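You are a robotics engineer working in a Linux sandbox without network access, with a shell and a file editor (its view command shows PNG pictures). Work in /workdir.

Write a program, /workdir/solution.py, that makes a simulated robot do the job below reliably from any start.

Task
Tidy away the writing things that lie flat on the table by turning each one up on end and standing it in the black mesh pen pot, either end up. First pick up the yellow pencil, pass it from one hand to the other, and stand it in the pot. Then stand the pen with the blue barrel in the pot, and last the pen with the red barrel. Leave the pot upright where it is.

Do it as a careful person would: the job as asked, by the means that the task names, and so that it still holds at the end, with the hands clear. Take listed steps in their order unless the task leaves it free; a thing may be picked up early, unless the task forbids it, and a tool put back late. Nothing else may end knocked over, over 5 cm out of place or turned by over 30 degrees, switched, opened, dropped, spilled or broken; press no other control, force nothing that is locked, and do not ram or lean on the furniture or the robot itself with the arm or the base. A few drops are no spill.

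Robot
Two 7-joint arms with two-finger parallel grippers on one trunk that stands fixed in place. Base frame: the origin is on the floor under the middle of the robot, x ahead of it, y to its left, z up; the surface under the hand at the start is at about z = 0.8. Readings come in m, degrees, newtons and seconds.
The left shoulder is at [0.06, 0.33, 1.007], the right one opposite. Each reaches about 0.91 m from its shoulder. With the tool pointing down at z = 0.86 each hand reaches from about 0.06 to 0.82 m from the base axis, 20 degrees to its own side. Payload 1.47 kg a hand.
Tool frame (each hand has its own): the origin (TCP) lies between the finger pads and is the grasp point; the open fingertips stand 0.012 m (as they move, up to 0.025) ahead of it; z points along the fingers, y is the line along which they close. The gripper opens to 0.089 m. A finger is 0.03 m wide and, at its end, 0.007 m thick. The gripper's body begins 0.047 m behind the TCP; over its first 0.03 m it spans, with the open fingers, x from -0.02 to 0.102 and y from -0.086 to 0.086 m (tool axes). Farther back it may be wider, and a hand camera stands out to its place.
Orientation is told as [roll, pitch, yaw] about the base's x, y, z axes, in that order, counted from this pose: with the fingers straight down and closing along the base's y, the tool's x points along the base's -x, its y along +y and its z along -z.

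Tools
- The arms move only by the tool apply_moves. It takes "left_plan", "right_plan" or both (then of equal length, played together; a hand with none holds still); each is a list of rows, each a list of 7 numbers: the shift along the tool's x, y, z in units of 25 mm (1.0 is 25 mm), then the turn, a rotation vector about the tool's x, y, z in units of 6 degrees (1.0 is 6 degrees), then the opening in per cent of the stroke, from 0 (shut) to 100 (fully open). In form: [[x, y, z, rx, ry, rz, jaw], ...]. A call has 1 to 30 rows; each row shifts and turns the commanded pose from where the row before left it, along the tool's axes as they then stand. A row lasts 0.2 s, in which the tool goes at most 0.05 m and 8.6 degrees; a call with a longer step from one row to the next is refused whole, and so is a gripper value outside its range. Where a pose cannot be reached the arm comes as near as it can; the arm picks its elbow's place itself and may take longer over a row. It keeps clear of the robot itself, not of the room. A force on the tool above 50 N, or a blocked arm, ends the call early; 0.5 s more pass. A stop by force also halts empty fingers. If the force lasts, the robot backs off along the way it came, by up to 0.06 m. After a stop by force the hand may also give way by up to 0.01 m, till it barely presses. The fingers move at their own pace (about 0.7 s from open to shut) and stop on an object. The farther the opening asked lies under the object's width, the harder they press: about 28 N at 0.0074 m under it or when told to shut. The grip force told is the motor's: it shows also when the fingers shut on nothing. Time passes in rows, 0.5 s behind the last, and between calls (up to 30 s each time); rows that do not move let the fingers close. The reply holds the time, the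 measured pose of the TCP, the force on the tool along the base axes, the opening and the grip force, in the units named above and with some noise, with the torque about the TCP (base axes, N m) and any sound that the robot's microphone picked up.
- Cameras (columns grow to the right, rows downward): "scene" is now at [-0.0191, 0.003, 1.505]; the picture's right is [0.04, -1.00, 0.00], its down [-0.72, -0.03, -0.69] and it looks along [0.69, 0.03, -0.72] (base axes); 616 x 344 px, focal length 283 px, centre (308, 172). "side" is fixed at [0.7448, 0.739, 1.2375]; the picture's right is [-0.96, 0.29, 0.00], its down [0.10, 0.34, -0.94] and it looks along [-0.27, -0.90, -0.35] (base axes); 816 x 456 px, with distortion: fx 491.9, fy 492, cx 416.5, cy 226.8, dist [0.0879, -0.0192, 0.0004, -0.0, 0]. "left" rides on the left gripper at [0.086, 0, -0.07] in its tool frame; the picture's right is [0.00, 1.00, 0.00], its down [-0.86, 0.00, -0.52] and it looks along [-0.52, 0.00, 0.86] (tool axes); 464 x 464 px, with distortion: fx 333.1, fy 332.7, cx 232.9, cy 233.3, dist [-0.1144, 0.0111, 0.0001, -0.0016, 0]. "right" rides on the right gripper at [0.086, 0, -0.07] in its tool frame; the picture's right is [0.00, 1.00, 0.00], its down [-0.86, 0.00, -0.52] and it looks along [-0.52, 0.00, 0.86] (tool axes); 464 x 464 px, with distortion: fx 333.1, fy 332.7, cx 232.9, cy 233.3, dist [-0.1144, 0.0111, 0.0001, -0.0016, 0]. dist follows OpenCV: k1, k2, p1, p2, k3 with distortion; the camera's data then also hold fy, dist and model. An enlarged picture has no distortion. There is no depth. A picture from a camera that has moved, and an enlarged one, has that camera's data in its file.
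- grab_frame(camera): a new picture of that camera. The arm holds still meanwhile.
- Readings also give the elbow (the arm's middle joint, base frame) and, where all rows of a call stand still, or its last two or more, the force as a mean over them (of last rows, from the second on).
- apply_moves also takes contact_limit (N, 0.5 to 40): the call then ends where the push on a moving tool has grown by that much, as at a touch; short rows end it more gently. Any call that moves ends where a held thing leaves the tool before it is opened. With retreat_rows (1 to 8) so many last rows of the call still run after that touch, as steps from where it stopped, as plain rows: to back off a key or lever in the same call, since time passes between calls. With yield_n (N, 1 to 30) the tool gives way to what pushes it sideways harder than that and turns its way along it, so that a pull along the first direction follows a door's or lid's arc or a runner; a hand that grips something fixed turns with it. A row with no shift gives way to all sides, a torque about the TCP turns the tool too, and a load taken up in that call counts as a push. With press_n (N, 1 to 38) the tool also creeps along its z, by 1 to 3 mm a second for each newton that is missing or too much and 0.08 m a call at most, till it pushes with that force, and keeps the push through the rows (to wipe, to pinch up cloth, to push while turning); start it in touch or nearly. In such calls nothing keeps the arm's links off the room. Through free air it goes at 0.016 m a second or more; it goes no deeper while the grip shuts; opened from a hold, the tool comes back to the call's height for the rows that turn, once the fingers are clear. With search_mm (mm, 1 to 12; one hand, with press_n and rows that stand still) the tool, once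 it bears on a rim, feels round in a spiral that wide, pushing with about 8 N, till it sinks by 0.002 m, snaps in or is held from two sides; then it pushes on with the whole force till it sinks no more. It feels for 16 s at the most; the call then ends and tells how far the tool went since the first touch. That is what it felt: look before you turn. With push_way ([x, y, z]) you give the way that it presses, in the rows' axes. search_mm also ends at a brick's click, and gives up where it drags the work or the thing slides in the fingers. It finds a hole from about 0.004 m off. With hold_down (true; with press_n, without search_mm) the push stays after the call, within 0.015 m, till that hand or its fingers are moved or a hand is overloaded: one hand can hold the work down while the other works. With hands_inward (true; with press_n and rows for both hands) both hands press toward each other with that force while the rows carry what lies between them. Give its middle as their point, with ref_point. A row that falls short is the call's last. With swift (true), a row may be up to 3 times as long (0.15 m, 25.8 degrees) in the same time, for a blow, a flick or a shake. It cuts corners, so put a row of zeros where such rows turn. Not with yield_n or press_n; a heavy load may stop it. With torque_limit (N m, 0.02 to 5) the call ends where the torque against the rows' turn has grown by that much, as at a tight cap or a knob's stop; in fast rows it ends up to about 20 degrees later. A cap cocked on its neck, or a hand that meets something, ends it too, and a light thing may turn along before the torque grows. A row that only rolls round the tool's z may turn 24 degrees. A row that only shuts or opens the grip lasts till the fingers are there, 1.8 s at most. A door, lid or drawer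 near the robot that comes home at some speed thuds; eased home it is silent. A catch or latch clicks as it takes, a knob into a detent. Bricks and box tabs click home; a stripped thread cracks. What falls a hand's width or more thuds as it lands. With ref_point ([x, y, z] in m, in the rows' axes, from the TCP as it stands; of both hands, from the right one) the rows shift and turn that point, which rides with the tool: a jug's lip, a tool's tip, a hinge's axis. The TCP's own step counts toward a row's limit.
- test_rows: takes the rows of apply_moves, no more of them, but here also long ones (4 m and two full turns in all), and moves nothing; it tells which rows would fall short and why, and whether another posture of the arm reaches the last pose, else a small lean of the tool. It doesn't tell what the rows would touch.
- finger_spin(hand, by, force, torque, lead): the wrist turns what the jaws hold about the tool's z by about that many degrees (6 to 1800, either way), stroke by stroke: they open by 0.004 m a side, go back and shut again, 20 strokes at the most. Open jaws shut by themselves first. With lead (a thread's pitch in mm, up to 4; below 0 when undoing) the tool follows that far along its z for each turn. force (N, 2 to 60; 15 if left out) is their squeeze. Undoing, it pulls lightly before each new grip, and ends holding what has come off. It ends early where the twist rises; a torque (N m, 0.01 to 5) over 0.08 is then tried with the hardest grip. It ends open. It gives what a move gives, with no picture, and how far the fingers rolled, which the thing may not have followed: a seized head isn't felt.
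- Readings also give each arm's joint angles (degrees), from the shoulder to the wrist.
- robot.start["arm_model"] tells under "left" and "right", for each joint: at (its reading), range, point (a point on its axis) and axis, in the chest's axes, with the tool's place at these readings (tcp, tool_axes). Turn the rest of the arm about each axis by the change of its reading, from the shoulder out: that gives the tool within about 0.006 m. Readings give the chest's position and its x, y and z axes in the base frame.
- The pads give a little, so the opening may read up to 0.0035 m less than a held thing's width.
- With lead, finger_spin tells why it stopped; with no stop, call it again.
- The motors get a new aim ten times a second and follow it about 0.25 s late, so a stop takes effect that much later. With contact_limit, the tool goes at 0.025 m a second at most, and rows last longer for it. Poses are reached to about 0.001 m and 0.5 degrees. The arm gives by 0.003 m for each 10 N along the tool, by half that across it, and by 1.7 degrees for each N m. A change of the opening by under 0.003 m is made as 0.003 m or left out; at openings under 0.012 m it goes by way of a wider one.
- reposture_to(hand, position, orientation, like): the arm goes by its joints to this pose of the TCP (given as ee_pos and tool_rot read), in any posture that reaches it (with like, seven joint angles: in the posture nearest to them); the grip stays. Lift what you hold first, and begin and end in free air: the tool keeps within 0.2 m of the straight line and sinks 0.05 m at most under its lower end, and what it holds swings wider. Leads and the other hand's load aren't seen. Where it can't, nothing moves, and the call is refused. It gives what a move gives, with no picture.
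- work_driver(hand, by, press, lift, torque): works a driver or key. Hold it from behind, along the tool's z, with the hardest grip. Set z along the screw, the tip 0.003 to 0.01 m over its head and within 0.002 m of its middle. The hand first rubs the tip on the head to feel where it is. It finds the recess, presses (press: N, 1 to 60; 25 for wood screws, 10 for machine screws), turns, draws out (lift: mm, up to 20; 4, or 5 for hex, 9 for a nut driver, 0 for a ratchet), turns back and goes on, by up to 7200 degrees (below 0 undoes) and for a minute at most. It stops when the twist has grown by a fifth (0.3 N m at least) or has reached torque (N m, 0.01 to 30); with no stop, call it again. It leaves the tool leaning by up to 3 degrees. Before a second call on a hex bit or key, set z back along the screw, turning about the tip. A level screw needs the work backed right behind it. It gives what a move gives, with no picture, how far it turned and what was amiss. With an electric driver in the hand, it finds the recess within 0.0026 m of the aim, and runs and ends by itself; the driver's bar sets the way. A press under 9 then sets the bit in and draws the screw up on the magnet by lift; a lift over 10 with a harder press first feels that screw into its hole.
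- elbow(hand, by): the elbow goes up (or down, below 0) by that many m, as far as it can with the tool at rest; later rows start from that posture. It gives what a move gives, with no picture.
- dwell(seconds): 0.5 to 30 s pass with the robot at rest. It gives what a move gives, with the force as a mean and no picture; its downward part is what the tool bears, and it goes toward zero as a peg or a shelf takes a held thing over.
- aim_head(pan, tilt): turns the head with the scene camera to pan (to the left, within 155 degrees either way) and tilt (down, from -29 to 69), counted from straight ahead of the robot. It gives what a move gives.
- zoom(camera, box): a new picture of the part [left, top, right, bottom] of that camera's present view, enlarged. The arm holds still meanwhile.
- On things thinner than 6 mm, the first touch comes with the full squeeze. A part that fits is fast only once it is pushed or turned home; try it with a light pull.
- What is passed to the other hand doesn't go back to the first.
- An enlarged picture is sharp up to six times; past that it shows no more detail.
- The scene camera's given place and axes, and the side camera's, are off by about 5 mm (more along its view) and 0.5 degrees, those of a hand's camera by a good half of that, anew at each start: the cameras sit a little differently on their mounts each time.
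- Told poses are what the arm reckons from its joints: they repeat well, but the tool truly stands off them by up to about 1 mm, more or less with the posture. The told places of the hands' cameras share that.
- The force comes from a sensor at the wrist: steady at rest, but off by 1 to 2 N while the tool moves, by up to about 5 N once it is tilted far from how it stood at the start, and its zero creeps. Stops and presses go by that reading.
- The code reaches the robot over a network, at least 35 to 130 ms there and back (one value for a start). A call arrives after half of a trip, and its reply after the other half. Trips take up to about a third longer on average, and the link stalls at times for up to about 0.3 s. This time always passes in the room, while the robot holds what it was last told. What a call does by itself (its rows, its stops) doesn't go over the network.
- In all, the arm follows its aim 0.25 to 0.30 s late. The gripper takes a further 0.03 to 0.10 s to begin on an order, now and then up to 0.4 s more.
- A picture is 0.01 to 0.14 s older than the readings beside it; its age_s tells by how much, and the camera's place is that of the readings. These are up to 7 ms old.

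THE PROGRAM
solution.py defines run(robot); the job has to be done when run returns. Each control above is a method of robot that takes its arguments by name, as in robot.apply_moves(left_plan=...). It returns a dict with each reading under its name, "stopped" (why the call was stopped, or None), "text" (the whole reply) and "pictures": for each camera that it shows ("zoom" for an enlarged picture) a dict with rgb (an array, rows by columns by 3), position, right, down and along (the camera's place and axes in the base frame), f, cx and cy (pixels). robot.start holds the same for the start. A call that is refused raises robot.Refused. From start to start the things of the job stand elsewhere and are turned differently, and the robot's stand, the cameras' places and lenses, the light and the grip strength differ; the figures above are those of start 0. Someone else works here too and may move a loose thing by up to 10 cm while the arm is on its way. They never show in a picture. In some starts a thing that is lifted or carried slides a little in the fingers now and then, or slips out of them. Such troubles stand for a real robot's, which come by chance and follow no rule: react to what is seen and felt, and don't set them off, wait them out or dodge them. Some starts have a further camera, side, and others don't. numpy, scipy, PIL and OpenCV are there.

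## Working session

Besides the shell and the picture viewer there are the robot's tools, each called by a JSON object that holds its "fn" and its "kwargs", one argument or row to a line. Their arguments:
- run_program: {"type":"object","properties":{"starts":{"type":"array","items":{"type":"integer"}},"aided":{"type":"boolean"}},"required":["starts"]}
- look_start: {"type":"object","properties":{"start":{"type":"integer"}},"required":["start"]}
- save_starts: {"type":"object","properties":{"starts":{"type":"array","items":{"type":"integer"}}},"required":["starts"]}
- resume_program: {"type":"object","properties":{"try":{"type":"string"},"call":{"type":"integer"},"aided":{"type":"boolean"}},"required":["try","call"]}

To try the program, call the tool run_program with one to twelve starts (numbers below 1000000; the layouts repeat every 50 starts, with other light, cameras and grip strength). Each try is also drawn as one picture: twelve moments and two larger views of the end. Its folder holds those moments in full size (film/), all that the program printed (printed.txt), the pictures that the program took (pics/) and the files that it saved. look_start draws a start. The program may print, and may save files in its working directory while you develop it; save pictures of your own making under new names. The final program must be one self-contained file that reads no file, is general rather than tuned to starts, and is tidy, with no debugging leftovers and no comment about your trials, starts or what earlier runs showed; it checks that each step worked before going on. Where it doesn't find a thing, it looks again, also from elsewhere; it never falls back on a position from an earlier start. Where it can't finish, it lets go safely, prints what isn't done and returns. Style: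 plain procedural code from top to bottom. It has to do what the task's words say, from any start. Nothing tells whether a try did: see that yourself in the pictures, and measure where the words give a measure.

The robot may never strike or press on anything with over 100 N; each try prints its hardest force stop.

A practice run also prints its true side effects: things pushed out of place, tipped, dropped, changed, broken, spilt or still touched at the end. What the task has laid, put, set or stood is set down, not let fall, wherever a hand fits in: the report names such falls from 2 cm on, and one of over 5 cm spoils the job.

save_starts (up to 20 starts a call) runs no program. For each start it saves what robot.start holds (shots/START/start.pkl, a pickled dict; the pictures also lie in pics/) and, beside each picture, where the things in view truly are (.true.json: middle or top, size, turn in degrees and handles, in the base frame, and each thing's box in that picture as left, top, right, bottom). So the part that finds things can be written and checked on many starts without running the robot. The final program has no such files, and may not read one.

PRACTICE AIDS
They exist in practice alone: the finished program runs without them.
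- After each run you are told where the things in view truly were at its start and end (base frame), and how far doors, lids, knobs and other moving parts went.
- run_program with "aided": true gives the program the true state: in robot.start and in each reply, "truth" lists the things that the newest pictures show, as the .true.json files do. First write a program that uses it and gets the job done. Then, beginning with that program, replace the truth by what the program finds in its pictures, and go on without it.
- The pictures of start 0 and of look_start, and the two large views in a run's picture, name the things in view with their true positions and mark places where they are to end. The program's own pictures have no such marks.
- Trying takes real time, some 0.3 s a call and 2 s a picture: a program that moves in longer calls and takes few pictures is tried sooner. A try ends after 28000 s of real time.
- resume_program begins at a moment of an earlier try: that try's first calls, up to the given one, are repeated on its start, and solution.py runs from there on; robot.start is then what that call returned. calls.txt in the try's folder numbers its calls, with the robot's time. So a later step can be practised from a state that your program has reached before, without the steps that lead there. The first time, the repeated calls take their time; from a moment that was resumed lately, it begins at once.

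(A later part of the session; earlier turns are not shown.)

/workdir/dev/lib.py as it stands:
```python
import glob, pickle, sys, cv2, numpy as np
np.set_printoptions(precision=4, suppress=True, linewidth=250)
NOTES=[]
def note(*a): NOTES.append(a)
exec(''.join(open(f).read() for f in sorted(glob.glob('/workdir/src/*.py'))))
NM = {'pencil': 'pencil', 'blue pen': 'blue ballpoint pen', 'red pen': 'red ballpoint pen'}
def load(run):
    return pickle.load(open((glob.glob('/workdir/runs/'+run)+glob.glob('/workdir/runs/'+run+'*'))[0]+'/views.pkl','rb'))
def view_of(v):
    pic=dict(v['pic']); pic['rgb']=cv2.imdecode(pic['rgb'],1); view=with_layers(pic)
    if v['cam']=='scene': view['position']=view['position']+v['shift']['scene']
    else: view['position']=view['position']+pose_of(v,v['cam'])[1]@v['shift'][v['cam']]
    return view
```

```bash
cd /workdir && cat src/30_act.py
```

```text
# ---------------------------------------------------------------- moving

def move(job, hand, stations, opening=None, step=0.035, rest=1, **options):
    """Lead a hand straight through (TCP, axes) stations. True if the moves ran to their end."""
    if opening is not None:
        job["opening"][hand] = opening
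    jaw = 100 * job["opening"][hand] / STROKE
    tcp, tool = pose_of(job, hand)
    rows = []
    for next_tcp, next_tool in stations:
        twist = Rotation.from_matrix(tool.T @ next_tool).as_rotvec(degrees=True)
        count = int(np.ceil(max(np.linalg.norm(next_tcp - tcp) / step, np.linalg.norm(twist) / 8) - 1e-6))
        for i in range(count):
            axes = tool @ Rotation.from_rotvec(twist * i / count, degrees=True).as_matrix()
            rows.append([*((next_tcp - tcp) @ axes / count / 0.025), *(twist / count / 6), jaw])
        tcp, tool = next_tcp, next_tool
    rows += [[0, 0, 0, 0, 0, 0, jaw]] * rest
    for first in range(0, len(rows), 30):
        job["now"] = job["robot"].apply_moves(**{hand + "_plan": np.array(rows[first:first + 30]).tolist()}, **options)
        if lost_load(job, hand) or job["now"]["stopped"]:
            return False
    return True


def shift(job, hand, by, **options):
    tcp, tool = pose_of(job, hand)
    return move(job, hand, [(tcp + by, tool)], **options)


def set_fingers(job, hand, opening):
    move(job, hand, [], opening, rest=3)


def grips(job, hand, name):
    """Whether the fingers stand about as far apart as the stick is thick."""
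    return -0.005 < job["now"][hand + "_gripper_width"] - 2 * STICKS[name]["radius"] < 0.007


def lost_load(job, hand):
    """Whether a stick has just slipped out of this hand, which is then noted as empty."""
    lost = hand in job["held"] and not grips(job, hand, job["held"][hand][0])
    if lost:
        print(f"The {job['held'].pop(hand)[0]} slipped out of the {hand} hand.")
    return lost


def travel(job, hand, tcp, tool, opening=None):
    """Bring a hand to a pose, starting from a good posture. True if it got there."""
    return unwind(job, hand) and route(job, hand, tcp, tool, opening)


def unwind(job, hand):
    """If the shoulder has worked round toward its stop, take up the planned posture again in free air.

    False if the hand lost its load meanwhile."""
    tcp, tool = pose_of(job, hand)
    free = np.array([np.clip(tcp[0], 0.45, 0.52), tcp[1], max(tcp[2], TABLE_Z + 0.28)])
    (planned, like), _ = postures(job, hand, np.array([tcp, free]), np.array([tool, tool]))
    loaded = hand in job["held"]
    if not -120 < job["now"][hand + "_joint angles"][0] - planned[0] < 60 and route(job, hand, free, tool):
        orientation = Rotation.from_matrix(tool @ TOOL_DOWN).as_euler("xyz", degrees=True)
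        try:
            job["now"] = job["robot"].reposture_to(hand=hand, position=free.tolist(),
                                                   orientation=orientation.tolist(), like=like.tolist())
        except job["robot"].Refused as refusal:
            print(f"The {hand} arm keeps its posture: {refusal}")
        lost_load(job, hand)
    return loaded == (hand in job["held"])


def route(job, hand, tcp, tool, opening=None):
    """Bring a hand to a pose by a way that keeps clear of things. True if it got there.

    A pose that it did not get to is noted, so that later plans avoid it."""
    start, start_tool = pose_of(job, hand)
    joints = np.array(job["now"][hand + "_joint angles"])
    (goal,), (goal_strain,) = postures(job, hand, tcp[None], tool[None])
    if not np.isfinite(goal_strain):
        return False
    count = 3 + int(max(np.linalg.norm(tcp - start) / 0.03, np.abs(goal - joints)[4:].max() / 7))
    turning = arm_frames(job, hand, np.linspace(joints, goal, count))[3]
    turning[-1] = tool
    widest = max(opening or 0, job["now"][hand + "_gripper_width"])
    ways = []
    for height, front in every(TABLE_Z + np.array([0, 0.15, 0.22, 0.3, 0.38]), (1.0, 0.68, 0.6, 0.52)):
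        raised = [np.maximum(end, [-1, -1, height]) for end in (start, tcp)]
        drawn = [np.minimum(end, [front, 1, 2]) for end in raised]
        stations = ([(spot, start_tool) for spot in spots_along(start, raised[0], drawn[0])]
                    + list(zip(np.linspace(*drawn, count), turning))[1:]
                    + [(spot, tool) for spot in spots_along(drawn[1], raised[1], tcp)])
        tcps, tools = (np.array(part) for part in zip(*stations))
        strain, room = assess(job, hand, tcps, tools, widest, job["held"].get(hand), in_transit=True)
        cost = (np.exp(-room / 0.012).sum() * 4 + 100 * (room < 0).sum() + np.minimum(strain, 30).max() / 3
                + 2 * np.linalg.norm(np.diff([start, *tcps], axis=0), axis=1).sum())
        ways.append((cost, stations, (height, front, room.min(), strain.max())))
    note("travel", hand, tcp, goal, min(ways, key=lambda way: way[0])[::2])
    loaded = hand in job["held"]
    move(job, hand, min(ways, key=lambda way: way[0])[1], opening)
    if loaded and hand not in job["held"]:
        return False
    note("arrive", np.linalg.norm(pose_of(job, hand)[0] - tcp), turn_needed(job, hand, tool), np.abs(goal - job["now"][hand + "_joint angles"]).max())
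    arrived = np.linalg.norm(pose_of(job, hand)[0] - tcp) < 0.015 and turn_needed(job, hand, tool) < 4
    if not arrived:
        job["missed"][hand].append((tcp, tool))
    return arrived


def spots_along(*corners):
    """Points about 3 cm apart along a line with corners, without its first."""
    return [spot for a, b in zip(corners, corners[1:])
            for spot in np.linspace(a, b, 1 + int(np.ceil(np.linalg.norm(b - a) / 0.03)))[1:]]


def park(job, hand):
    """Bring an empty hand high to its own side, out of the way, with its camera on the air over the pot."""
    home = np.array([0.56, SIDE[hand] * 0.55, TABLE_Z + 0.36])
    sight = unit(np.minimum(job["pot"], [0.85, 1, 1]) + (HOVER + 0.07) * UP - home)
    tool = stick_frames(unit(np.cross(sight, np.cross(sight, UP))), sight) @ turn("y", CAMERA_TILT)
    tcp = home - tool @ CAMERA_PLACE
    if np.linalg.norm(pose_of(job, hand)[0] - tcp) > 0.02 or turn_needed(job, hand, tool) > 3:
        travel(job, hand, tcp, tool, STROKE)


def feel_down(job, hand, tcp, tool, way_out=UP):
    """Lower the fingertips till they touch the table at this pose. False if they meet something else."""
    for height, step in ((0.014, 0.005), (0.003, 0.002), (-0.006, 0.001)):
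        if not move(job, hand, [(tcp + height * way_out, tool)], step=step, contact_limit=3):
            break
    note("touch", pose_of(job, hand)[0] - tcp)
    return pose_of(job, hand)[0][2] - tcp[2] < 0.003


# ---------------------------------------------------------------- looking

def hand_view(job, hand, share=1.0):
    """A picture from a hand's camera: the middle of its view, so large a share of its width."""
    half = np.array(job["robot"].start["pictures"][hand]["rgb"].shape[1::-1]) / 2
    box = [int(edge) for edge in (*(half - share * half), *(half + share * half))]
    view = with_layers(job["robot"].zoom(camera=hand, box=box)["pictures"]["zoom"])
    view["position"] = view["position"] + pose_of(job, hand)[1] @ job["shift"][hand]
    return view


def scene_view(job, target, half_width):
    """An enlarged picture from the head that shows so much to each side of a point."""
    scene = job["scene"]
    size = np.array(scene["rgb"].shape[1::-1])
    half = size * min(0.5, half_width * scene["f"] / ((target - scene["position"]) @ scene["along"]) / size[0])
    centre = np.clip(project(scene, target - job["shift"]["scene"]), half, size - half)
    box = [int(edge) for edge in (*(centre - half), *(centre + half))]
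    view = with_layers(job["robot"].zoom(camera="scene", box=box)["pictures"]["zoom"])
    view["position"] = view["position"] + job["shift"]["scene"]
    return view


def bring_camera(job, target, hands=tuple(SIDE)):
    """Bring the camera of the hand that gets there best over a point. Returns that hand."""
    plan = cheapest([plan_view(job, hand, target) for hand in hands])
    park(job, OTHER[plan["hand"]])
    travel(job, plan["hand"], plan["tcp"], plan["tool"], STROKE)
    calibrate(job, plan["hand"])
    return plan["hand"]


def table_views(job):
    """Pictures of the table, one by one: from the head, again with the arms aside, then from the hands."""
    for arms_aside in (False, True):
        if arms_aside:
            park(job, "left")
            park(job, "right")
        for x, y in itertools.product((0.68, 0.42), (0.0, 0.28, -0.28)):
            yield scene_view(job, np.array([x, y, TABLE_Z]), 0.32)
    for hand in ("right", "left"):
        for x, y in ((0.5, 0.05), (0.72, 0.05), (0.72, 0.35), (0.5, 0.35)):
            yield hand_view(job, bring_camera(job, np.array([x, SIDE[hand] * y, TABLE_Z + 0.05]), [hand]))


def calibrate(job, hand):
    """Find where an open hand's camera truly sits, unless an earlier picture has shown the fingers clearly."""
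    if job["clearness"][hand] < 0.6:
        shift_found, clearness = camera_shift(hand_view(job, hand), *pose_of(job, hand))
        if clearness > job["clearness"][hand]:
            job["shift"][hand], job["clearness"][hand] = job["shift"][hand] + shift_found, clearness


def survey(job):
    """Find the pot and the lid, and line the three cameras up with the arms."""
    job["now"] = job["robot"].aim_head(pan=5, tilt=48)
    job["scene"] = job["robot"].grab_frame(camera="scene")["pictures"]["scene"]
    for hand in SIDE:
        calibrate(job, hand)
        park(job, hand)
    lid = find_lid(scene_view(job, np.array([0.8, 0.0, TABLE_Z + 0.1]), 0.55))
    note("lid", lid)
    job["boxes"] = DESK_ENDS + lid
    for view in table_views(job):
        rough = find_pot(view)
        if rough is None:
            continue
        job["pot"], target = rough, rough + POT_HEIGHT / 2 * UP
        from_head = find_pot(scene_view(job, target, 0.18), rough, 0.04)
        pot = find_pot(hand_view(job, bring_camera(job, target)), rough, 0.12)
        if pot is None:
            continue
        job["pot"] = pot
        if from_head is not None and np.linalg.norm(pot - from_head) < 0.035:
            job["shift"]["scene"] = pot - from_head
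            job["boxes"] = DESK_ENDS + [box + pot - from_head for box in lid]
        return
    raise RuntimeError("the pen pot was not found")


def note_pot(job, view, tolerance):
    """Note the pot's new place if a picture shows that it stands elsewhere."""
    pot = find_pot(view, job["pot"], 0.12)
    if pot is not None and np.linalg.norm(pot - job["pot"]) > tolerance:
        job["standing"] = {name: (middle + pot - job["pot"], way) for name, (middle, way) in job["standing"].items()}
        job["pot"] = pot


def look_into_pot(job, hands=tuple(SIDE)):
    """Note what stands in the pot, and how: seen from above by one hand, from afar by the other and the head."""
    target = job["pot"] + 0.07 * UP
    hand = bring_camera(job, target, hands)
    views = [hand_view(job, hand), hand_view(job, OTHER[hand], 0.55), scene_view(job, target, 0.18)]
    note_pot(job, views[0], 0)
    for view in views[1:]:
        pot = find_pot(view, job["pot"], 0.015)
        if pot is not None:
            view["position"] = view["position"] + job["pot"] - pot
    poses = {name: find_standing(views, name, job["pot"], 0.12 if name in job["standing"] else 0.33)
             for name in job["lifted"]}
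    job["standing"] = {name: pose for name, pose in poses.items() if pose is not None}
    job["lying"] = {name: pose for name, pose in job["lying"].items() if name not in job["standing"]}


def locate(job, name):
    """Find a stick on the table, noting on the way where the others lie; failing that, in the pot."""
    job["lying"].pop(name, None)
    if any(name in note_lying(job, view) for view in table_views(job)):
        return
    for hand in SIDE:
        look_into_pot(job, [hand])
        if name in job["standing"]:
            return
    raise RuntimeError(f"the {name} was not found")


def note_lying(job, view):
    """Note the sticks that a picture shows lying beside the pot; return their names."""
    poses = {name: find_lying(view, name) for name in STICKS if name not in job["standing"]}
    poses = {name: pose for name, pose in poses.items() if pose is not None
             and np.linalg.norm(stick_points(name, *pose) - job["pot"], axis=1).min() > POT_RADIUS - 0.003}
    job["lying"].update(poses)
    return list(poses)


def check_hold(job, hand, view, side_views=()):
    """Note how the stick now sits in the hand. False if it cannot be seen there."""
    held = find_held(view, job["as gripped"], *pose_of(job, hand), side_views)
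    if held is not None:
        job["held"][hand] = held
    note("hold", hand)
    return held is not None


# ---------------------------------------------------------------- the steps of the job

def choose_pick(job, name, hands, tilt_costs):
    """A grip that serves for the next step; failing that, a way to bring the stick into the open.

    A hand that has no tilt costs must not take the stick, but may draw it toward the other."""
    pose = job["lying"][name]
    pickers = [hand for hand in hands if hand in tilt_costs]
    plans = [plan_grasp(job, hand, name, *pose, tilt_costs[hand]) for hand in pickers]
    if all(plan["cost"] > DETOUR_COST for plan in plans):
        any_tilt = dict.fromkeys((-30, -15, 0, 15, 30, 45), 0.0)
        detours = [plan_grasp(job, hand, name, *pose, any_tilt, anyhow=True) for hand in pickers]
        detours += [plan_rake(job, hand, name, *pose, hand) for hand in pickers]
        plans += [{**plan, "cost": plan["cost"] + DETOUR_COST} for plan in detours]
    if all(np.isinf(plan["cost"]) for plan in plans):
        plans += [plan_rake(job, hand, name, *pose, OTHER[hand]) for hand in hands if hand not in pickers]
    plan = cheapest(plans)
    note("pick", name, plan["hand"], plan["kind"], plan["cost"], plan["dbg"])
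    return plan


def pick_up(job, name, hands, to_pass):
    """One try at lifting a stick. It may also end with the stick lying in a better place."""
    tilt_costs = standing_costs(job, hands, name)
    if to_pass:
        tilt_costs = {hand: {tilt: TILTS[tilt] + min(tilt_costs[OTHER[hand]].values()) for tilt in TILTS} for hand in hands}
    plan = choose_pick(job, name, SIDE, tilt_costs)
    if not np.isfinite(plan["cost"]):
        raise RuntimeError(f"the {name} lies where no hand can get at it")
    hand = plan["hand"]
    park(job, OTHER[hand])
    for _ in range(4):
        if not travel(job, hand, plan["tcp"] + 0.06 * plan["way_out"], plan["tool"], plan["opening"]):
            return
        if name not in note_lying(job, hand_view(job, hand)):
            job["missed"][hand].append(pose_of(job, hand))
            if name in job["lifted"]:
                look_into_pot(job, [hand])
            return
        earlier, plan = plan, choose_pick(job, name, [hand], tilt_costs)
        if not np.isfinite(plan["cost"]):
            job["missed"][hand].append(pose_of(job, hand))
            return
        if np.linalg.norm(plan["tcp"] - earlier["tcp"]) < 0.015 and turn_needed(job, hand, plan["tool"]) < 8:
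            break
    else:
        return
    move(job, hand, [(plan["tcp"] + 0.04 * plan["way_out"], plan["tool"])], plan["opening"], step=0.015)
    if not feel_down(job, hand, plan["tcp"], plan["tool"], plan["way_out"]):
        job["missed"][hand].append(pose_of(job, hand))
        shift(job, hand, 0.06 * plan["way_out"])
        return
    if plan["kind"] == "rake":
        shift(job, hand, 0.0012 * UP)
        shift(job, hand, plan["stroke"], step=0.005, contact_limit=8)
        shift(job, hand, 0.06 * plan["way_out"])
        return
    shift(job, hand, 0.0006 * UP)
    set_fingers(job, hand, 0)
    if not grips(job, hand, name) or (plan["kind"] == "grip" and not
                                      find_held(hand_view(job, hand), plan["held"], *pose_of(job, hand))):
        set_fingers(job, hand, plan["opening"])
        shift(job, hand, 0.06 * UP)
        return
    job["held"][hand] = job["as gripped"] = plan["held"]
    job["lifted"].add(name)
    del job["lying"][name]
    if shift(job, hand, 0.06 * UP, step=0.015) and plan["kind"] == "shift":
        lay_down(job, hand)


def lay_down(job, hand):
    """Lay the held stick on the table, in the open, and let go."""
    tcp, tool = plan_lay(job, hand)
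    if travel(job, hand, tcp + 0.05 * UP, tool):
        feel_down(job, hand, tcp, tool)
        job["held"].pop(hand, None)
        set_fingers(job, hand, 0.03)
        shift(job, hand, 0.06 * UP)


def pass_over(job, giver):
    """Pass the held stick to the other hand. True once that hand alone has had it."""
    taker = OTHER[giver]
    name = job["held"][giver][0]
    plan = plan_pass(job, giver, standing_costs(job, [taker], name)[taker]) if check_hold(job, giver, hand_view(job, giver)) else None
    if plan is None or not np.isfinite(plan["cost"]):
        lay_down(job, giver)
        return False
    note("pass", plan["cost"], plan["dbg"])

    def target():
        tcp, tool = pose_of(job, giver)
        _, middle, way = job["held"][giver]
        middle, way = tcp + tool @ middle, tool @ way
        return middle, way, *taking_pose(name, middle, way, tcp, tool, plan["tilt"])

    if not travel(job, giver, plan["tcp"], plan["tool"]):
        return False
    middle, way, tcp, tool = target()
    if not travel(job, taker, tcp - 0.06 * tool[:, 2], tool, TAKE_OPENING):
        return False
    if not check_hold(job, giver, hand_view(job, giver), [scene_view(job, middle, 0.14)]):
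        return False
    middle, way, tcp, tool = target()
    move(job, taker, [(tcp - 0.04 * tool[:, 2], tool)])
    move(job, taker, [(tcp, tool)], step=0.005, contact_limit=5)
    set_fingers(job, taker, 0)
    if not grips(job, taker, name):
        shift(job, taker, -0.06 * tool[:, 2], opening=TAKE_OPENING)
        return False
    job["as gripped"] = in_tool(name, middle, way, *pose_of(job, taker))
    job["held"] = {taker: job["as gripped"]}
    set_fingers(job, giver, TAKE_OPENING)
    shift(job, giver, -0.06 * pose_of(job, giver)[1][:, 2])
    if not lost_load(job, taker):
        job["passed"][name] = taker
    park(job, giver)
    return name in job["passed"]


def standing_pose(job, hand, plan):
    """The pose that puts the held stick, as it now sits in the hand, where the plan has it."""
    tilt, foot = long_part(job["held"][hand])
    tool = plan["frame"] @ turn("y", tilt)
    return job["pot"] + plan["spot"] - tool @ foot, tool


def bring_over_pot(job, hand):
    """Hang the held stick over the pot, till a picture shows both where the plan needs them. The plan, or None."""
    for arrivals in range(6):
        view, side_views = hand_view(job, hand), []
        if arrivals:
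            side_views = [hand_view(job, OTHER[hand], 0.4), scene_view(job, job["pot"] + (HOVER + 0.07) * UP, 0.16)]
            note_pot(job, view, 0.008)
        if not check_hold(job, hand, view, side_views):
            return None
        plan = plan_stand(job, hand, job["held"][hand])
        note("stand", plan["cost"], plan["dbg"])
        if not np.isfinite(plan["cost"]):
            return None
        tcp, tool = standing_pose(job, hand, plan)
        if arrivals and np.linalg.norm(pose_of(job, hand)[0] - tcp - HOVER * UP) < 0.012 and turn_needed(job, hand, tool) < 5:
            return plan
        if not travel(job, hand, tcp + HOVER * UP, tool):
            return None
    return None


def stand_in_pot(job, hand):
    """Lower the held stick into the pot and let go just over its floor. True if it was let go there."""
    plan = bring_over_pot(job, hand)
    if plan is None:
        return False
    tcp, tool = standing_pose(job, hand, plan)
    for height, step, limit in ((HOVER, 0.005, 4), (0.02, 0.005, 3), (0, 0.0015, 2)):
        if not move(job, hand, [(tcp + height * UP, tool)], step=step, contact_limit=limit):
            break
    view = hand_view(job, hand)
    if hand not in job["held"] or pose_of(job, hand)[0][2] > tcp[2] + 0.01 or find_pot(view, job["pot"], 0.004, 0.4) is None:
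        note_pot(job, view, 0.008)
        job["blocked"].append(plan["spot"])
        move(job, hand, [(tcp + HOVER * UP, tool)], step=0.01)
        return False
    note("release", hand)
    del job["held"][hand]
    set_fingers(job, hand, LET_GO)
    shift(job, hand, 0.012 * UP - 0.015 * tool[:, 2], step=0.005)
    shift(job, hand, 0.06 * UP - 0.04 * tool[:, 2], step=0.02)
    return True


def put_away(job, name):
    """Work on one stick, from whatever state it is in, till it is seen standing in the pot."""
    setbacks = 0
    for _ in range(30):
        hands = [job["passed"][name]] if name in job["passed"] else list(SIDE)
        to_pass = name == "pencil" and name not in job["passed"]
        holder = next(iter(job["held"]), None)
        if holder is None or lost_load(job, holder):
            setbacks = 0
            locate(job, name)
            if name in job["lying"]:
                pick_up(job, name, hands, to_pass)
        elif setbacks == 2:
            lay_down(job, holder)
            if not job["held"]:
                look_into_pot(job)
        elif to_pass:
            setbacks = 0 if pass_over(job, holder) else setbacks + 1
        else:
            stand_in_pot(job, holder)
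            setbacks += 1
            if not job["held"]:
                look_into_pot(job)
        if name in job["standing"]:
            return
    raise RuntimeError(f"the {name} would not go into the pot")


def let_go(job, hand):
    """Lay down what the hand holds; if it cannot get to a good place for that, lower it where it is."""
    lay_down(job, hand)
    if job["held"].pop(hand, None):
        shift(job, hand, (TABLE_Z - pose_of(job, hand)[0][2]) * UP, step=0.003, contact_limit=3)
        set_fingers(job, hand, 0.03)
        shift(job, hand, 0.06 * UP)


def run(robot):
    job = {"robot": robot, "now": robot.start, "arms": robot.start["arm_model"],
           "opening": dict.fromkeys(SIDE, STROKE), "clearness": dict.fromkeys(SIDE, 0.45),
           "shift": {camera: np.zeros(3) for camera in (*SIDE, "scene")},
           "pot": np.array([2.0, 0.0, TABLE_Z]), "boxes": list(DESK_ENDS),
           "lying": {}, "standing": {}, "held": {}, "lifted": set(), "passed": {}, "blocked": [],
           "missed": {hand: [] for hand in SIDE}}
    note("job", job)
    try:
        survey(job)
        for name in 2 * list(STICKS):
            if name not in job["standing"]:
                job["blocked"], job["missed"] = [], {hand: [] for hand in SIDE}
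                put_away(job, name)
    except (RuntimeError, robot.Refused) as trouble:
        print(f"Cannot go on: {trouble}.")
    for hand in list(job["held"]):
        let_go(job, hand)
    for hand in SIDE:
        park(job, hand)
    left_over = [name for name in STICKS if name not in job["standing"]]
    print("Not in the pot: " + ", ".join(left_over) if left_over else "All three stand in the pot.")
    if "pencil" not in job["passed"]:
        print("The pencil was not passed from one hand to the other.")
```

```bash
cd /workdir && cat src/10_see.py; cat dev/wrap.py dev/build.sh dev/t_mc.py; cat /tmp/e.py
```

```text
# ---------------------------------------------------------------- pictures

def project(view, points):
    """Pixel columns and rows of points in the base frame."""
    seen = (points - view["position"]) @ np.array([view["right"], view["down"], view["along"]]).T
    depth = np.maximum(seen[..., 2], 1e-3)
    return (view["cx"] + view["f"] * seen[..., 0] / depth,
            view["cy"] + view["f"] * seen[..., 1] / depth)


def on_level(view, columns, rows, height):
    """Where the rays through these pixels come down to a height."""
    rays = (np.outer(columns - view["cx"], view["right"]) + np.outer(rows - view["cy"], view["down"])
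            + view["f"] * view["along"])
    return view["position"] + rays * ((height - view["position"][2]) / np.minimum(rays[:, 2:], -1))


def sample(view, layer, points):
    """A layer's values at the points; NaN outside the picture."""
    columns, rows = (a.reshape(len(points), -1).astype(np.float32) for a in project(view, points))
    values = cv2.remap(view[layer], columns, rows, cv2.INTER_LINEAR, borderValue=np.nan)
    return values.reshape(points.shape[:-1])


def with_layers(picture):
    """The picture with layers that tell how much each pixel has of each thing's colour."""
    red, green, blue = cv2.split(cv2.GaussianBlur(picture["rgb"].astype(np.float32), (0, 0), 0.7))
    total = red + green + blue + 30
    most, least = np.max([red, green, blue], axis=0) + 12, np.min([red, green, blue], axis=0) + 12
    redness = (red - (green + blue) / 2) / total
    desk = redness[(redness > 0.1) & (np.abs(green - blue) < 0.06 * total)]
    desk_redness = np.median(desk) if len(desk) > 0.1 * redness.size else 0.22
    yellowness = (np.minimum(red, green) - blue) / total
    return {**picture,
            "pencil": np.clip((yellowness - 0.04) / 0.18, 0, 1),
            "blue pen": np.clip(((blue - np.maximum(red, 1.3 * green)) / total + 0.02) / 0.18, 0, 1),
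            "red pen": np.clip((redness - np.float32(desk_redness) - 3 * np.maximum(yellowness - 0.05, 0)) / 0.18, -0.2, 1.5),
            "teal": (np.minimum(green, blue) - red) / total,
            "black": 1.5 * least / most - np.log(most),
            "rubber": 1.5 * (np.minimum(green, blue) + 12) / most - np.log(red + 12),
            "redness": redness}


def camera_shift(view, tcp, axes):
    """How far a hand's camera sits from its told place, from the outline of the open fingers."""
    outline, outward = [], []
    for side, t in itertools.product((-1, 1), np.linspace(0, 1, 12)):
        outline += [(0.0150, side * 0.0507, 0.006 - 0.010 * t), (0.0135, side * (0.0465 + 0.003 * t), 0.0112),
                    (0.010 - 0.020 * t, side * 0.0444, 0.0108), (-0.0142, side * 0.0444, 0.006 - 0.020 * t)]
        outward += [(0, side, 0), (0.7, 0, 0.7), (0, -side, 0), (0, -side, 0)]
    outline, outward = tcp + np.array(outline) @ axes.T, np.array(outward) @ axes.T

    def score(shifts):
        points = outline - shifts[:, None]
        steps = [sample(view, "black", points - gap * outward) - sample(view, "black", points + gap * outward)
                 for gap in (0.0004, 0.001, 0.0025)]
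        return np.nan_to_num(np.tanh(steps)).mean(axis=(0, 2))

    span = np.arange(-0.012, 0.0121, 0.002)
    best, value = climb(score, every(span, span, span), [0.0015] * 3, keep=5)
    note("camera", best, value)
    return best @ axes, value


def ridge(view, layer, points, across, radius, floor=-np.inf):
    """By how much a layer is higher on a rod, highlights and lettering apart, than on both sides of it."""
    def at(offsets):
        return np.max([sample(view, layer, points + offset * across) for offset in offsets], axis=0)

    half = radius * np.array([0.25, 0.6])
    beside = np.mean([at([radius + gap, -radius - gap]) for gap in (0.0005, 0.003)], axis=0)
    return (at(half) + at(-half)) / 2 - np.maximum(beside, floor)


def stretch_seen(view, name, part, middles, ways):
    """How well the picture shows a stick's barrel or rubber at each pose: from about 0 to 1.

    What lies outside the picture counts a little, so that its border is not taken for an end."""
    radius, (start, end) = STICKS[name]["radius"], STICKS[name][part]
    across = unit(np.cross(ways, middles - view["position"]))[:, None]
    skin = middles[:, None] + 0.8 * radius * np.cross(ways[:, None], across)
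    gaps = np.array([0.001, 0.0025, 0.005])
    places = np.concatenate([np.linspace(start + 0.002, end - 0.002, 12),
                             start + gaps, end - gaps, start - gaps, end + gaps])
    weights = np.repeat([0.75 / 12, 0.25 / 6, -0.25 / 6], [12, 6, 6])
    seen = ridge(view, name if part == "barrel" else part, skin + places[:, None] * ways[:, None], across, radius + 0.0007)
    return np.nan_to_num(np.tanh(1.5 * np.maximum(seen, 0)), nan=0.3) @ weights


def sides_seen(view, name, middles, ways):
    """How sharply the picture shows the long sides of a stick's barrel and rubber at each pose."""
    stick = STICKS[name]
    across = unit(np.cross(ways, middles - view["position"]))[:, None]
    steps = []
    for (part, layer), side in itertools.product((("barrel", name), ("rubber", "black")), (-1, 1)):
        if part in stick:
            points = middles[:, None] + np.arange(*stick[part], 0.003)[:, None] * ways[:, None]
            inner, outer = (sample(view, layer, points + side * (stick["radius"] + gap) * across)
                            for gap in (-0.0015, 0.0012))
            steps.append(np.clip(np.nan_to_num(inner - outer), 0, 1.5))
    return np.hstack(steps).mean(axis=1)


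def find_lying(view, name):
    """The pose of a stick that lies on the table, or None."""
    height = TABLE_Z + STICKS[name]["radius"]
    start, end = STICKS[name]["barrel"]
    cell = 0.0025
    xs, ys = np.arange(0.2, 1.0, cell), np.arange(-0.65, 0.7, cell)
    grid = every(xs, ys, [height]).reshape(len(xs), len(ys), 3)
    colour = np.clip(np.nan_to_num(sample(view, name, grid)), 0, 1)
    thin = cv2.morphologyEx(cv2.blur(colour, (3, 3)), cv2.MORPH_TOPHAT, np.ones((11, 11)))
    guesses = []
    for angle in np.radians(np.arange(0, 180, 5)):
        half = np.int32(np.round((end - start) / 2 / cell * level(angle)[1::-1]))
        bar = cv2.line(np.zeros((61, 61), np.float32), 30 - half, 30 + half, 1.0)
        along = cv2.filter2D(thin, -1, bar / bar.sum())
        for spot in grid[(along > 0.25) & (along == cv2.dilate(along, np.ones((21, 21))))]:
            guesses += [[*(spot - (start + end) / 2 * level(way))[:2], way] for way in (angle, angle + np.pi)]
    if not guesses:
        return None

    def poses(rows):
        return np.insert(rows[..., :2], 2, height, axis=-1), level(rows[..., 2])

    def score(rows):
        middles, ways = poses(rows)
        barrel = stretch_seen(view, name, "barrel", middles, ways)
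        if "rubber" in STICKS[name]:
            rubber = stretch_seen(view, name, "rubber", middles, ways)
            return np.maximum(barrel, 0) ** 0.7 * np.maximum(rubber, 0) ** 0.3
        ferrule, cone = (sample(view, "redness", middles + STICKS[name][part] * ways + 0.003 * UP) for part in ("ferrule", "cone"))
        return barrel * (1 + np.clip(np.nan_to_num(cone - ferrule), -0.1, 0.1))

    best, value = climb(score, np.array(guesses), [0.004, 0.004, 0.04], keep=5)
    note("lying", name, best, value)
    return poses(best) if value > 0.45 else None


def find_held(view, held, tcp, tool, side_views=()):
    """A held stick's pose in the tool frame, which may have slid or swung between the pads; or None.

    The pose is fitted to the barrel's two ends in the hand's own picture; in the fingers' shade the
    barrel may run on unseen. Pictures from the side tell a swing from a slide."""
    name, middle, way = held
    stick = STICKS[name]
    camera = (view["position"] - tcp) @ tool
    ahead = np.sign(way @ [1, 0, 1])
    grip = (PAD_CORNER - middle) @ way

    def skin(middles, ways, places):
        facing = 0.8 * stick["radius"] * ahead * np.cross([0, 1, 0], ways)
        return (middles + facing)[..., None, :] + places[:, None] * ways[..., None, :]

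    def bearing(points):
        return np.arctan2((points - camera)[..., 0], (points - camera)[..., 2])

    places = np.arange(-0.14, 0.14, 0.0005)
    shaded = ahead * (places - grip) < 0.02
    skews = np.linspace(-0.06, 0.06, 25)
    lines = skin(middle, way, places) * [1, 0, 1] + np.outer(skews, places - grip)[..., None] * [0, 1, 0]
    colours = np.clip(ridge(view, name, tcp + lines @ tool.T, tool[:, 1], stick["radius"], floor=0), 0, 1)
    clearest = np.nansum(colours, axis=1).argmax()
    colour = colours[clearest]
    full = np.sort(np.nan_to_num(colour))[-60]
    gain = np.cumsum(np.nan_to_num(colour - full * np.where(shaded, 0.25, stick["edge"])))
    last = np.argmax(gain - np.minimum.accumulate(gain))
    first = last - np.argmin(gain[last::-1])
    seen = bearing(skin(middle, way, places[[first, last]]))
    weights = np.array([0.4, 1.0])[::int(ahead)] * np.isfinite(colour.take([first - 3, last + 3], mode="clip"))

    swings, slides = np.arange(-30, 30.1, 0.25), np.arange(-0.03, 0.0301, 0.0005)
    swing, slide = every(swings, slides).T
    ways = unit(turn("y", swing) @ (way * [1, 0, 1]) + [0, skews[clearest], 0])
    middles = (middle + grip * way) * [1, 0, 1] + (slide - grip)[:, None] * ways
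    per_slide = (bearing(skin(middle, way, places[[first, last]] + ahead * 0.001)) - seen) / 0.001
    beyond = (bearing(skin(middles, ways, np.array(stick["barrel"]))) - seen) / per_slide
    misfit = np.abs(np.where(shaded[[first, last]], np.clip(beyond, -0.004, 0.016), beyond)) @ weights
    cost = misfit + 0.25 * np.abs(slide) + 0.0004 * np.abs(swing)
    likely = np.arange(len(swings)) * len(slides) + cost.reshape(len(swings), -1).argmin(axis=1)
    for side_view in side_views:
        sight = unit(tcp - side_view["position"])
        offsets = np.outer(np.linspace(-0.007, 0.007, 29), unit(np.cross(tool @ way, sight)))
        shown = [sides_seen(side_view, name, shifted, ways[likely] @ tool.T)
                 for shifted in tcp + offsets[:, None] + middles[likely] @ tool.T]
        cost[likely] -= 0.3 * max(abs(sight @ tool[:, 1]) - 0.3, 0) ** 2 * np.max(shown, axis=0)
    best = likely[cost[likely].argmin()]
    note("held", name, "full", full, "ends", places[[first, last]] - stick["barrel"], "swing", swing[best], "slide", slide[best], "skew", skews[clearest], "misfit", misfit[best], "cost", cost[best])
    return (name, middles[best], ways[best]) if full > 0.2 and misfit[best] < 0.008 else None


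def find_standing(views, name, pot, least):
    """The pose of a stick that has its foot on the pot's floor and its top out of the rim, or None."""
    back, point = STICKS[name]["ends"]
    span = np.arange(-0.032, 0.033, 0.008)
    spots = every(span, span)
    spots = spots[np.linalg.norm(spots, axis=1) < 0.035]
    tops = np.vstack([spots, 0.033 * level(np.radians(np.arange(0, 360, 8)))[:, :2]])
    guesses = np.array([[*foot, *top] for foot in spots for top in tops])
    found = []
    for sign, low in ((1, -back), (-1, point)):

        def poses(rows):
            feet = pot + np.insert(rows[..., :2], 2, POT_FLOOR, axis=-1)
            rising = unit(pot + np.insert(rows[..., 2:], 2, POT_HEIGHT, axis=-1) - feet)
            return feet + low * rising, sign * rising

        def score(rows):
            outside = np.maximum(np.linalg.norm(rows.reshape(-1, 2, 2), axis=2) - 0.036, 0).sum(axis=1)
            return np.mean([stretch_seen(view, name, "barrel", *poses(rows)) for view in views], axis=0) - 50 * outside

        best, value = climb(score, guesses, [0.004] * 4)
        found.append((value, poses(best)))
        note("standing", name, best, value)
    value, pose = max(found, key=lambda result: result[0])
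    return pose if value > least else None


def pot_likeness(view, feet):
    """How well the picture shows the pot's dark rim and floor, for each place of the pot."""
    spokes = level(np.linspace(0, 2 * np.pi, 32, endpoint=False))
    rim = feet[:, None] + POT_RADIUS * spokes + (POT_HEIGHT - 0.003) * UP
    floor = feet[:, None] + POT_RADIUS * spokes + POT_FLOOR * UP
    across = unit(np.cross(np.cross(UP, spokes), rim - view["position"]))
    across *= 1 + 0.6 * np.abs(across[..., 2:])

    def darker(inside, outside):
        return sample(view, "black", inside) - sample(view, "black", outside)

    rim_seen = np.mean([np.tanh(2 * darker(rim + side * 0.001 * across, rim + side * 0.0035 * across))
                        for side in (-1, 1)], axis=0)
    floor_seen = 0.7 * np.clip(darker(floor - 0.005 * spokes, floor + 0.008 * spokes), -0.3, 0.5)
    seen = np.hstack([rim_seen, floor_seen])
    return 2 * np.nansum(seen, axis=1) / np.maximum(np.isfinite(seen).sum(axis=1), 40)


def find_pot(view, near=None, within=0.0, least=0.5):
    """The middle of the pot's foot, or None. It is sought near a place, or all over the table."""
    if near is None:
        guesses = every(np.arange(0.3, 0.95, 0.006), np.arange(-0.45, 0.45, 0.006))
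    else:
        span = np.arange(-within, within, 0.002)
        guesses = near[:2] + every(span, span)
    best, score = climb(lambda rows: pot_likeness(view, np.insert(rows, 2, TABLE_Z, axis=1)),
                        guesses, [0.003, 0.003], keep=10)
    note("pot", best, score)
    return np.append(best, TABLE_Z) if score > least else None


def find_lid(view):
    """A list that holds the box round the teal case with its upright lid, if that is in view."""
    count, labels, stats, _ = cv2.connectedComponentsWithStats(
        cv2.morphologyEx(np.uint8(view["teal"] > 0.12), cv2.MORPH_OPEN, np.ones((5, 5), np.uint8)))
    if count < 2 or stats[1:, cv2.CC_STAT_AREA].max() < 500:
        return []
    rows, columns = np.nonzero(labels == 1 + stats[1:, cv2.CC_STAT_AREA].argmax())
    spots = on_level(view, columns, rows, TABLE_Z + 0.015)
    front = np.percentile(spots[:, 0], 2)
    rays = spots - view["position"]
    face = view["position"] + rays * (front - view["position"][0]) / rays[:, :1]
    return [np.array([[front, face[:, 1].min(), TABLE_Z], [front + 0.3, *face[:, 1:].max(axis=0)]])]



# ======== development wrapper
import pickle, sys, time, traceback
np.set_printoptions(precision=4, suppress=True, linewidth=250)
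DEV = {"truth": {}, "views": [], "calls": 0, "tt": {}}
NM = {'pencil': 'pencil', 'blue pen': 'blue ballpoint pen', 'red pen': 'red ballpoint pen'}
def _f(x):
    if isinstance(x, (float, np.floating)): return '%.4g' % round(float(x), 4)
    if isinstance(x, np.ndarray) and x.ndim: return '[' + ' '.join(_f(y) for y in x) + ']'
    if isinstance(x, (tuple, list)): return '(' + ' '.join(_f(y) for y in x) + ')'
    return str(x)
def note(*a):
    if a[0] == "job": DEV["job"] = a[1]; return
    job = DEV["job"]; T = DEV["truth"]; extra = ""
    if a[0] == "lying":
        if a[3] < 0.12: return
        t = T.get(NM[a[1]])
        if t: extra = "err " + _f(np.array([*((a[2][:2] - t['centre'][:2]) * 1000), (np.degrees(a[2][2]) - t['yaw'] + 180) % 360 - 180]).round(1))
    if a[0] == "pot" and 'pen pot' in T: extra = "err " + _f(((a[1] - T['pen pot']['centre'][:2]) * 1000).round(1))
    if a[0] in ("hold", "release") and a[1] in job["held"]:
        n, m, w = job["held"][a[1]]; p, R = pose_of(job, a[1]); t = T.get(NM[n]); W = R @ w
        extra = f"tilt {long_part(job['held'][a[1]])[0]:.1f} mid {_f((m*1000).round(1))} elev {np.degrees(np.arcsin(W[2])):.1f}"
        if t: extra += f" TRUE mid {_f((((t['centre'] - p) @ R) * 1000).round(1))} tilt {t.get('tilt')} z {t.get('foot_top_z')}"
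    if a[0] == "standing" and NM[a[1]] in T: extra = str({k: T[NM[a[1]]].get(k) for k in ('centre', 'yaw', 'tilt')})
    print("  #", *[_f(x) for x in a], extra)
class Spy:
    def __init__(s, r): s.r = r; s.start = r.start; s.Refused = r.Refused; s.see(r.start)
    def see(s, out):
        for t in out.get("truth") or []:
            old = DEV["truth"].get(t["name"]); DEV["truth"][t["name"]] = t
            if old and t["name"] in (*NM.values(), "pen pot") and old["centre"][2] < 0.86 and t["centre"][2] < 0.86 and np.linalg.norm(np.subtract(old["centre"], t["centre"])[:2]) > 0.008:
                print("  ! moved", t["name"], old["centre"], old.get("yaw"), "->", t["centre"], t.get("yaw"))
    def __getattr__(s, k):
        def call(**kw):
            out = getattr(s.r, k)(**kw); DEV["calls"] += 1; s.see(out)
            who = [f.name for f in traceback.extract_stack()[:-1]][-4:]
            if k == "apply_moves":
                h = "left" if "left_plan" in kw else "right"; ex = ""
                held = DEV["job"]["held"].get(h)
                if held and NM[held[0]] in [t["name"] for t in out.get("truth") or []]:
                    p, R = pose_of({"now": out}, h); ex = "inhand " + _f((((DEV["truth"][NM[held[0]]]['centre'] - p) @ R) * 1000).round(0))
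                print(DEV["calls"], out["t"], h[0], len(kw[h + "_plan"]), ">".join(w for w in who if w not in ("move", "put_away", "_run", "run")), out[h + "_ee_pos"], "w", out[h + "_gripper_width"], "F", out[h + "_contact_force"], "q", [round(x) for x in out[h + "_joint angles"]], ex, (out["stopped"] or "").replace("the force on the tool changed by as much as was asked", "TOUCH").split("; the commanded")[0][:150], [(a, b) for a, b in out.items() if "sound" in a or "short" in a or "heard" in a] or "")
            if k == "reposture_to": print("  # REPOSTURE", kw["hand"], np.round(DEV["job"]["now"][kw["hand"] + "_joint angles"]), np.round(out[kw["hand"] + "_joint angles"]), out["t"], out["stopped"])
            if k == "zoom":
                job = DEV["job"]; pic = dict(out["pictures"]["zoom"]); pic["rgb"] = cv2.imencode(".png", pic["rgb"])[1]
                DEV["views"].append(dict(call=DEV["calls"], cam=kw["camera"], who=who, pic=pic, truth=dict(DEV["truth"]), seen=[t["name"] for t in out.get("truth") or []], now={a: b for a, b in job["now"].items() if a not in ("pictures", "truth")},
                    **{a: pickle.loads(pickle.dumps(job.get(a))) for a in ("as gripped", "shift", "held", "pot", "lying", "standing")}))
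                print(DEV["calls"], "zoom", kw["camera"], "view", len(DEV["views"]) - 1, ">".join(who[-3:-1]))
            return out
        return call
_run = run
_print = print
LOG = open("log.txt", "w") if __name__ != "lib" else None
def print(*a):
    _print(*a, file=LOG, flush=True)
    if isinstance(a[0], str) and not a[0].startswith("  "): _print(*a)
def run(robot):
    try: _run(Spy(robot))
    except Exception: print(" ".join(l.strip() for l in traceback.format_exc().splitlines()[-7:] if "^^" not in l))
    pickle.dump(DEV["views"], open("views.pkl", "wb"))
cd /workdir; cat src/*.py dev/wrap.py > solution.py; python3 -m py_compile solution.py
import sys; sys.path.insert(0,'dev')
from t_plan import *
def one(seed):
    g=np.random.default_rng(seed); job=mkjob(1)
    o=np.array([g.choice([0.768,0.818,0.868]),g.choice([-0.096,-0.046,0.004]),0.8])
    job['boxes']=DESK_ENDS+[np.array([o+[0,-0.18,0],o+[0.3,0.18,0.277]])]
    job['pot']=o+[g.uniform(-0.2,-0.055),g.uniform(-0.02,0.2),0]; job['lying']={}
    name='blue pen' if seed%2 else 'pencil'
    while True:
        m=o+([g.uniform(-0.12,-0.025),g.uniform(-0.14,0.02),0.005] if seed%2 else [g.uniform(-0.2,-0.015),g.uniform(-0.15,0.45),0.004]); w=level(np.float64(g.uniform(0,6.28)))
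        if fixed_distance(job,stick_points(name,m,w)).min()>(0.012 if seed%2 else 0.004): break
    if seed%2: job['standing']['pencil']=(job['pot']+[0.016,0,0.075],unit(np.array([0.55,0,0.83])))
    hands=list(SIDE) if seed%4 else ['right']; out=[]; m0=m.copy()
    tc=standing_costs(job,hands,name)
    for k in range(4):
        job['lying'][name]=(m,w); p=choose_pick(job,name,SIDE,tc); out.append((p['kind'],p['hand'][0],round(float(p['cost'])),*([float(round(x,3)) for x in p['dbg']] if p['kind']=='rake' else [])) if np.isfinite(p['cost']) else ('INF',0,99))
        if p['kind']!='rake' or not np.isfinite(p['cost']): break
        m=m+p['stroke']*0.85
    return seed,name,hands,o[:2].round(3),job['pot'][:2].round(3),m0[:2].round(3),round(np.degrees(np.arctan2(w[1],w[0]))),out
if __name__=='__main__':
    R=Pool(2).map(one,eval(sys.argv[1]))
    print(len(R),{k:sum(r[-1][0][0]==k for r in R) for k in ('grip','shift','rake','INF')})
    for r in R:
        if max(x[2] for x in r[-1])>9 or len(r[-1])>2 or len(R)<15: print(*r)
import sys; sys.path.insert(0,'dev')
from t_plan import *
import lib
src=open('src/20_plan.py').read().replace('''    best = cost.argmin()
    return {"cost": cost[best], "hand": hand, "tcp": tcps[best], "tool": tools[best], "opening": RAKE''','''    best = cost.argmin(); DBG.update(locals())
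    return {"cost": cost[best], "hand": hand, "tcp": tcps[best], "tool": tools[best], "opening": RAKE''')
lib.DBG={}; exec(src,lib.__dict__)
for o,pot,m,a in (([0.818,-0.046],[0.624,-0.062],[0.778,-0.092],81),([0.868,0.004],[0.786,0.06],[0.832,-0.074],83),([0.868,-0.046],[0.722,-0.031],[0.83,-0.17],92),([0.818,-0.046],[0.7,0.1],[0.785,-0.1],90)):
    job=mkjob(1); o=np.array([*o,.8]); job['boxes']=DESK_ENDS+[np.array([o+[0,-0.18,0],o+[0.3,0.18,0.277]])]; job['pot']=np.array([*pot,.8]); m=np.array([*m,.805]); w=level(np.radians(np.float64(a))); job['lying']={'blue pen':(m,w)}
    for hand in SIDE:
        p=lib.plan_rake(job,hand,'blue pen',m,w,hand); D=lib.DBG; f=D['fit']; print(hand,p['cost'],np.array(p['dbg']))
        t,R=D['tcps'][f],D['tools'][f]; j,st=postures(job,hand,t,R); rooms=np.min([assess(job,hand,t+of,R,0.05,None,'blue pen')[1] for of in D['offsets']],0)
        k=np.argsort(-np.where(np.isfinite(st),rooms,-1))[:2]
        for i in k: print('   ',[round(float(D[x][f][i]),3) for x in ('stroke','heading','tilt','place','behind','play')],rooms[i].round(4),st[i].round(1),j[i].round())
```

```bash
cd /workdir && cat dev/t_plan.py | head -40; ls runs | tail -15; ls shots/8 shots/8/pics; OMP_NUM_THREADS=1 python3 /tmp/e.py
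```

```text
import sys,json,time; sys.path.insert(0,'dev')
from lib import *
from multiprocessing import Pool
def mkjob(n):
    st=pickle.load(open(f'shots/{n}/start.pkl','rb')); T={}
    for f in glob.glob(f'shots/{n}/pics/*.true.json'):
        j=json.load(open(f)); j=j if isinstance(j,list) else next(v for v in j.values() if isinstance(v,list))
        for t in j: T[t['name']]=t
    job={"now":st,"arms":st["arm_model"],"pot":np.array([*T['pen pot']['centre'][:2],0.8]),"boxes":list(DESK_ENDS),"lying":{},"standing":{},"held":{},"blocked":[],"missed":{"left":[],"right":[]}}
    lid=find_lid(with_layers(st['pictures']['scene']))
    for k,dx,dy in (('teal clipboard lid',0.008,-0.021),('teal clipboard latch',-0.003,0.002),('teal clipboard clip',0.013,-0.143),('teal storage clipboard',-0.127,0.004)):
        if k in T: c=T[k]['centre']; lid=np.array([[c[0]+dx,c[1]+dy-0.18,0.8],[c[0]+dx+0.3,c[1]+dy+0.18,1.077]]); break
    job['boxes'].append(lid)
    for name in STICKS:
        t=T.get(NM[name])
        if t: job['lying'][name]=(np.array(t['centre']),level(np.radians(np.float64(t['yaw']))))
    return job
def one(n):
    try: job=mkjob(n)
    except KeyError: return f'{n} no pot'
    t0=time.time(); out=f"{n} pot {job['pot'][:2]} "
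    for name in list(job['lying']):
        tc=standing_costs(job,list(SIDE),name); sc=tc
        if name=='pencil': tc={hand: {tilt: TILTS[tilt] + min(sc[OTHER[hand]].values()) for tilt in TILTS} for hand in SIDE}
        try: p=choose_pick(job,name,list(SIDE),tc)
        except RuntimeError: out+=f'| {name[0]} NONE '; del job['lying'][name]; continue
        out+=f"| {name[0]} {p['kind']}{p['hand'][0]} {p['cost']:.1f} "+(str(np.round(p['dbg'],3).tolist()) if p['kind']!='grip' else ''); del job['lying'][name]
        h=p['hand']; tilt=35
        if p['kind']=='grip':
            tilt=long_part(p['held'])[0]
            if name=='pencil':
                job['held']={h:p['held']}; q=plan_pass(job,h,sc[OTHER[h]]); out+=f"pass {q['cost']:.1f} "; tilt=q['tilt']; h=OTHER[h]
        way=turn('y',-np.float64(tilt))[:,0]; held=(name,grip_points(np.float64(tilt),0.005)-STICKS[name]['holds'][0]*way,way); job['held']={h:held}
        q=plan_stand(job,h,held); out+=f"st {q['cost']:.1f} {[int(x) for x in q['dbg'][:4]]} "
        tcp,tool=standing_pose(job,h,q); job['standing'][name]=(tcp+tool@held[1],tool@held[2]); plan_lay(job,h); job['held']={}
    v=cheapest([plan_view(job,h,job['pot']+0.07*UP) for h in SIDE])
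    return out+f"view {v['cost']:.1f} {time.time()-t0:.0f}s"
if __name__=='__main__':
    for o in Pool(2).imap(one,[int(a) for a in sys.argv[1:]] or range(40)): print(o,flush=True)
018_start75
018_start79
018_start86
019_start100
019_start101
019_start102
019_start103
019_start104
019_start105
019_start106
019_start107
019_start108
019_start109
019_start110
019_start111
shots/8:
pics
start.pkl

shots/8/pics:
000_left.json
000_left.png
000_left.true.json
000_right.json
000_right.png
000_right.true.json
000_scene.json
000_scene.png
000_scene.true.json
000_side.json
000_side.png
000_side.true.json
left inf [ -0.08     0.     -40.      -0.045    0.011    0.0047  -5.0222   0.    ]
    [0.04, 225.0, 55.0, 0.045, 0.019, 0.004] -0.0155 2.0 [ 15.  61.  20.  67.  62.  13. -93.]
    [0.04, 120.0, -40.0, 0.045, 0.019, 0.006] -0.0168 1.0 [  41.   76.  -25.   35.  -13.   49. -113.]
right inf [ -0.08     0.     -40.      -0.045    0.011    0.0047  -5.0263   0.    ]
    [0.04, 330.0, 55.0, -0.045, 0.019, 0.007] -0.0033 0.6 [   7.   45.    4.   89.   89.   30. -118.]
    [0.04, 330.0, 55.0, -0.045, 0.015, 0.003] -0.0045 0.7 [   8.   45.    4.   90.   91.   30. -119.]
left inf [ -0.08     0.     -40.      -0.045    0.011    0.0047  -4.8184   0.    ]
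    [0.08, 225.0, 55.0, 0.0, 0.019, 0.004] -0.0241 1.4 [ 20.  78.  19.  39.  34.  19. -64.]
    [0.04, 225.0, 55.0, 0.0, 0.019, 0.004] -0.0241 1.4 [ 20.  78.  19.  39.  34.  19. -64.]
right 14.433512687777418 [  0.08   315.      55.      -0.045    0.019    0.004    5.3531   2.    ]
    [0.08, 315.0, 55.0, -0.045, 0.019, 0.004] 0.0012 3.1 [   5.   57.   18.   73.   79.    9. -104.]
    [0.04, 315.0, 55.0, -0.045, 0.019, 0.004] 0.0012 3.1 [   5.   57.   18.   73.   79.    9. -104.]
left inf [ -0.08     0.     -40.      -0.045    0.011    0.0047  -4.2514   0.    ]
    [0.04, 0.0, -40.0, -0.045, 0.011, 0.005] -0.1847 inf [  66.  115.  146.   35.  127.  132. -139.]
    [0.04, 0.0, -40.0, -0.045, 0.015, 0.006] -0.1405 inf [  56.  113.  152.   40.  134.  115. -132.]
right 6.9947535579784965 [  0.08   330.      55.      -0.045    0.015    0.0034   5.8001   2.    ]
    [0.08, 330.0, 55.0, -0.045, 0.015, 0.003] 0.0027 0.0 [  -9.   60.   14.   65.   57.   45. -105.]
    [0.04, 330.0, 55.0, -0.045, 0.015, 0.003] 0.0027 0.0 [  -9.   60.   14.   65.   57.   45. -105.]
left inf [ -0.08     0.     -40.      -0.045    0.011    0.0047  -4.2378   0.    ]
    [0.08, 225.0, 55.0, 0.0, 0.019, 0.004] -0.0069 6.9 [ 18.  69.  25.  63.  18.  -2. -47.]
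    [0.08, 225.0, 55.0, -0.045, 0.019, 0.004] -0.0069 4.7 [ 27.  75.  16.  49.  19.   4. -39.]
right inf [ -0.08     0.     -40.      -0.045    0.011    0.0047  -4.6301   0.    ]
    [0.08, 225.0, 55.0, -0.045, 0.019, 0.004] -0.0069 0.0 [ 45.  61. -33.  72. -37.  43. 103.]
    [0.08, 315.0, 55.0, 0.045, 0.019, 0.004] -0.0069 2.1 [  16.   52.    7.   79.   93.   17. -112.]
```

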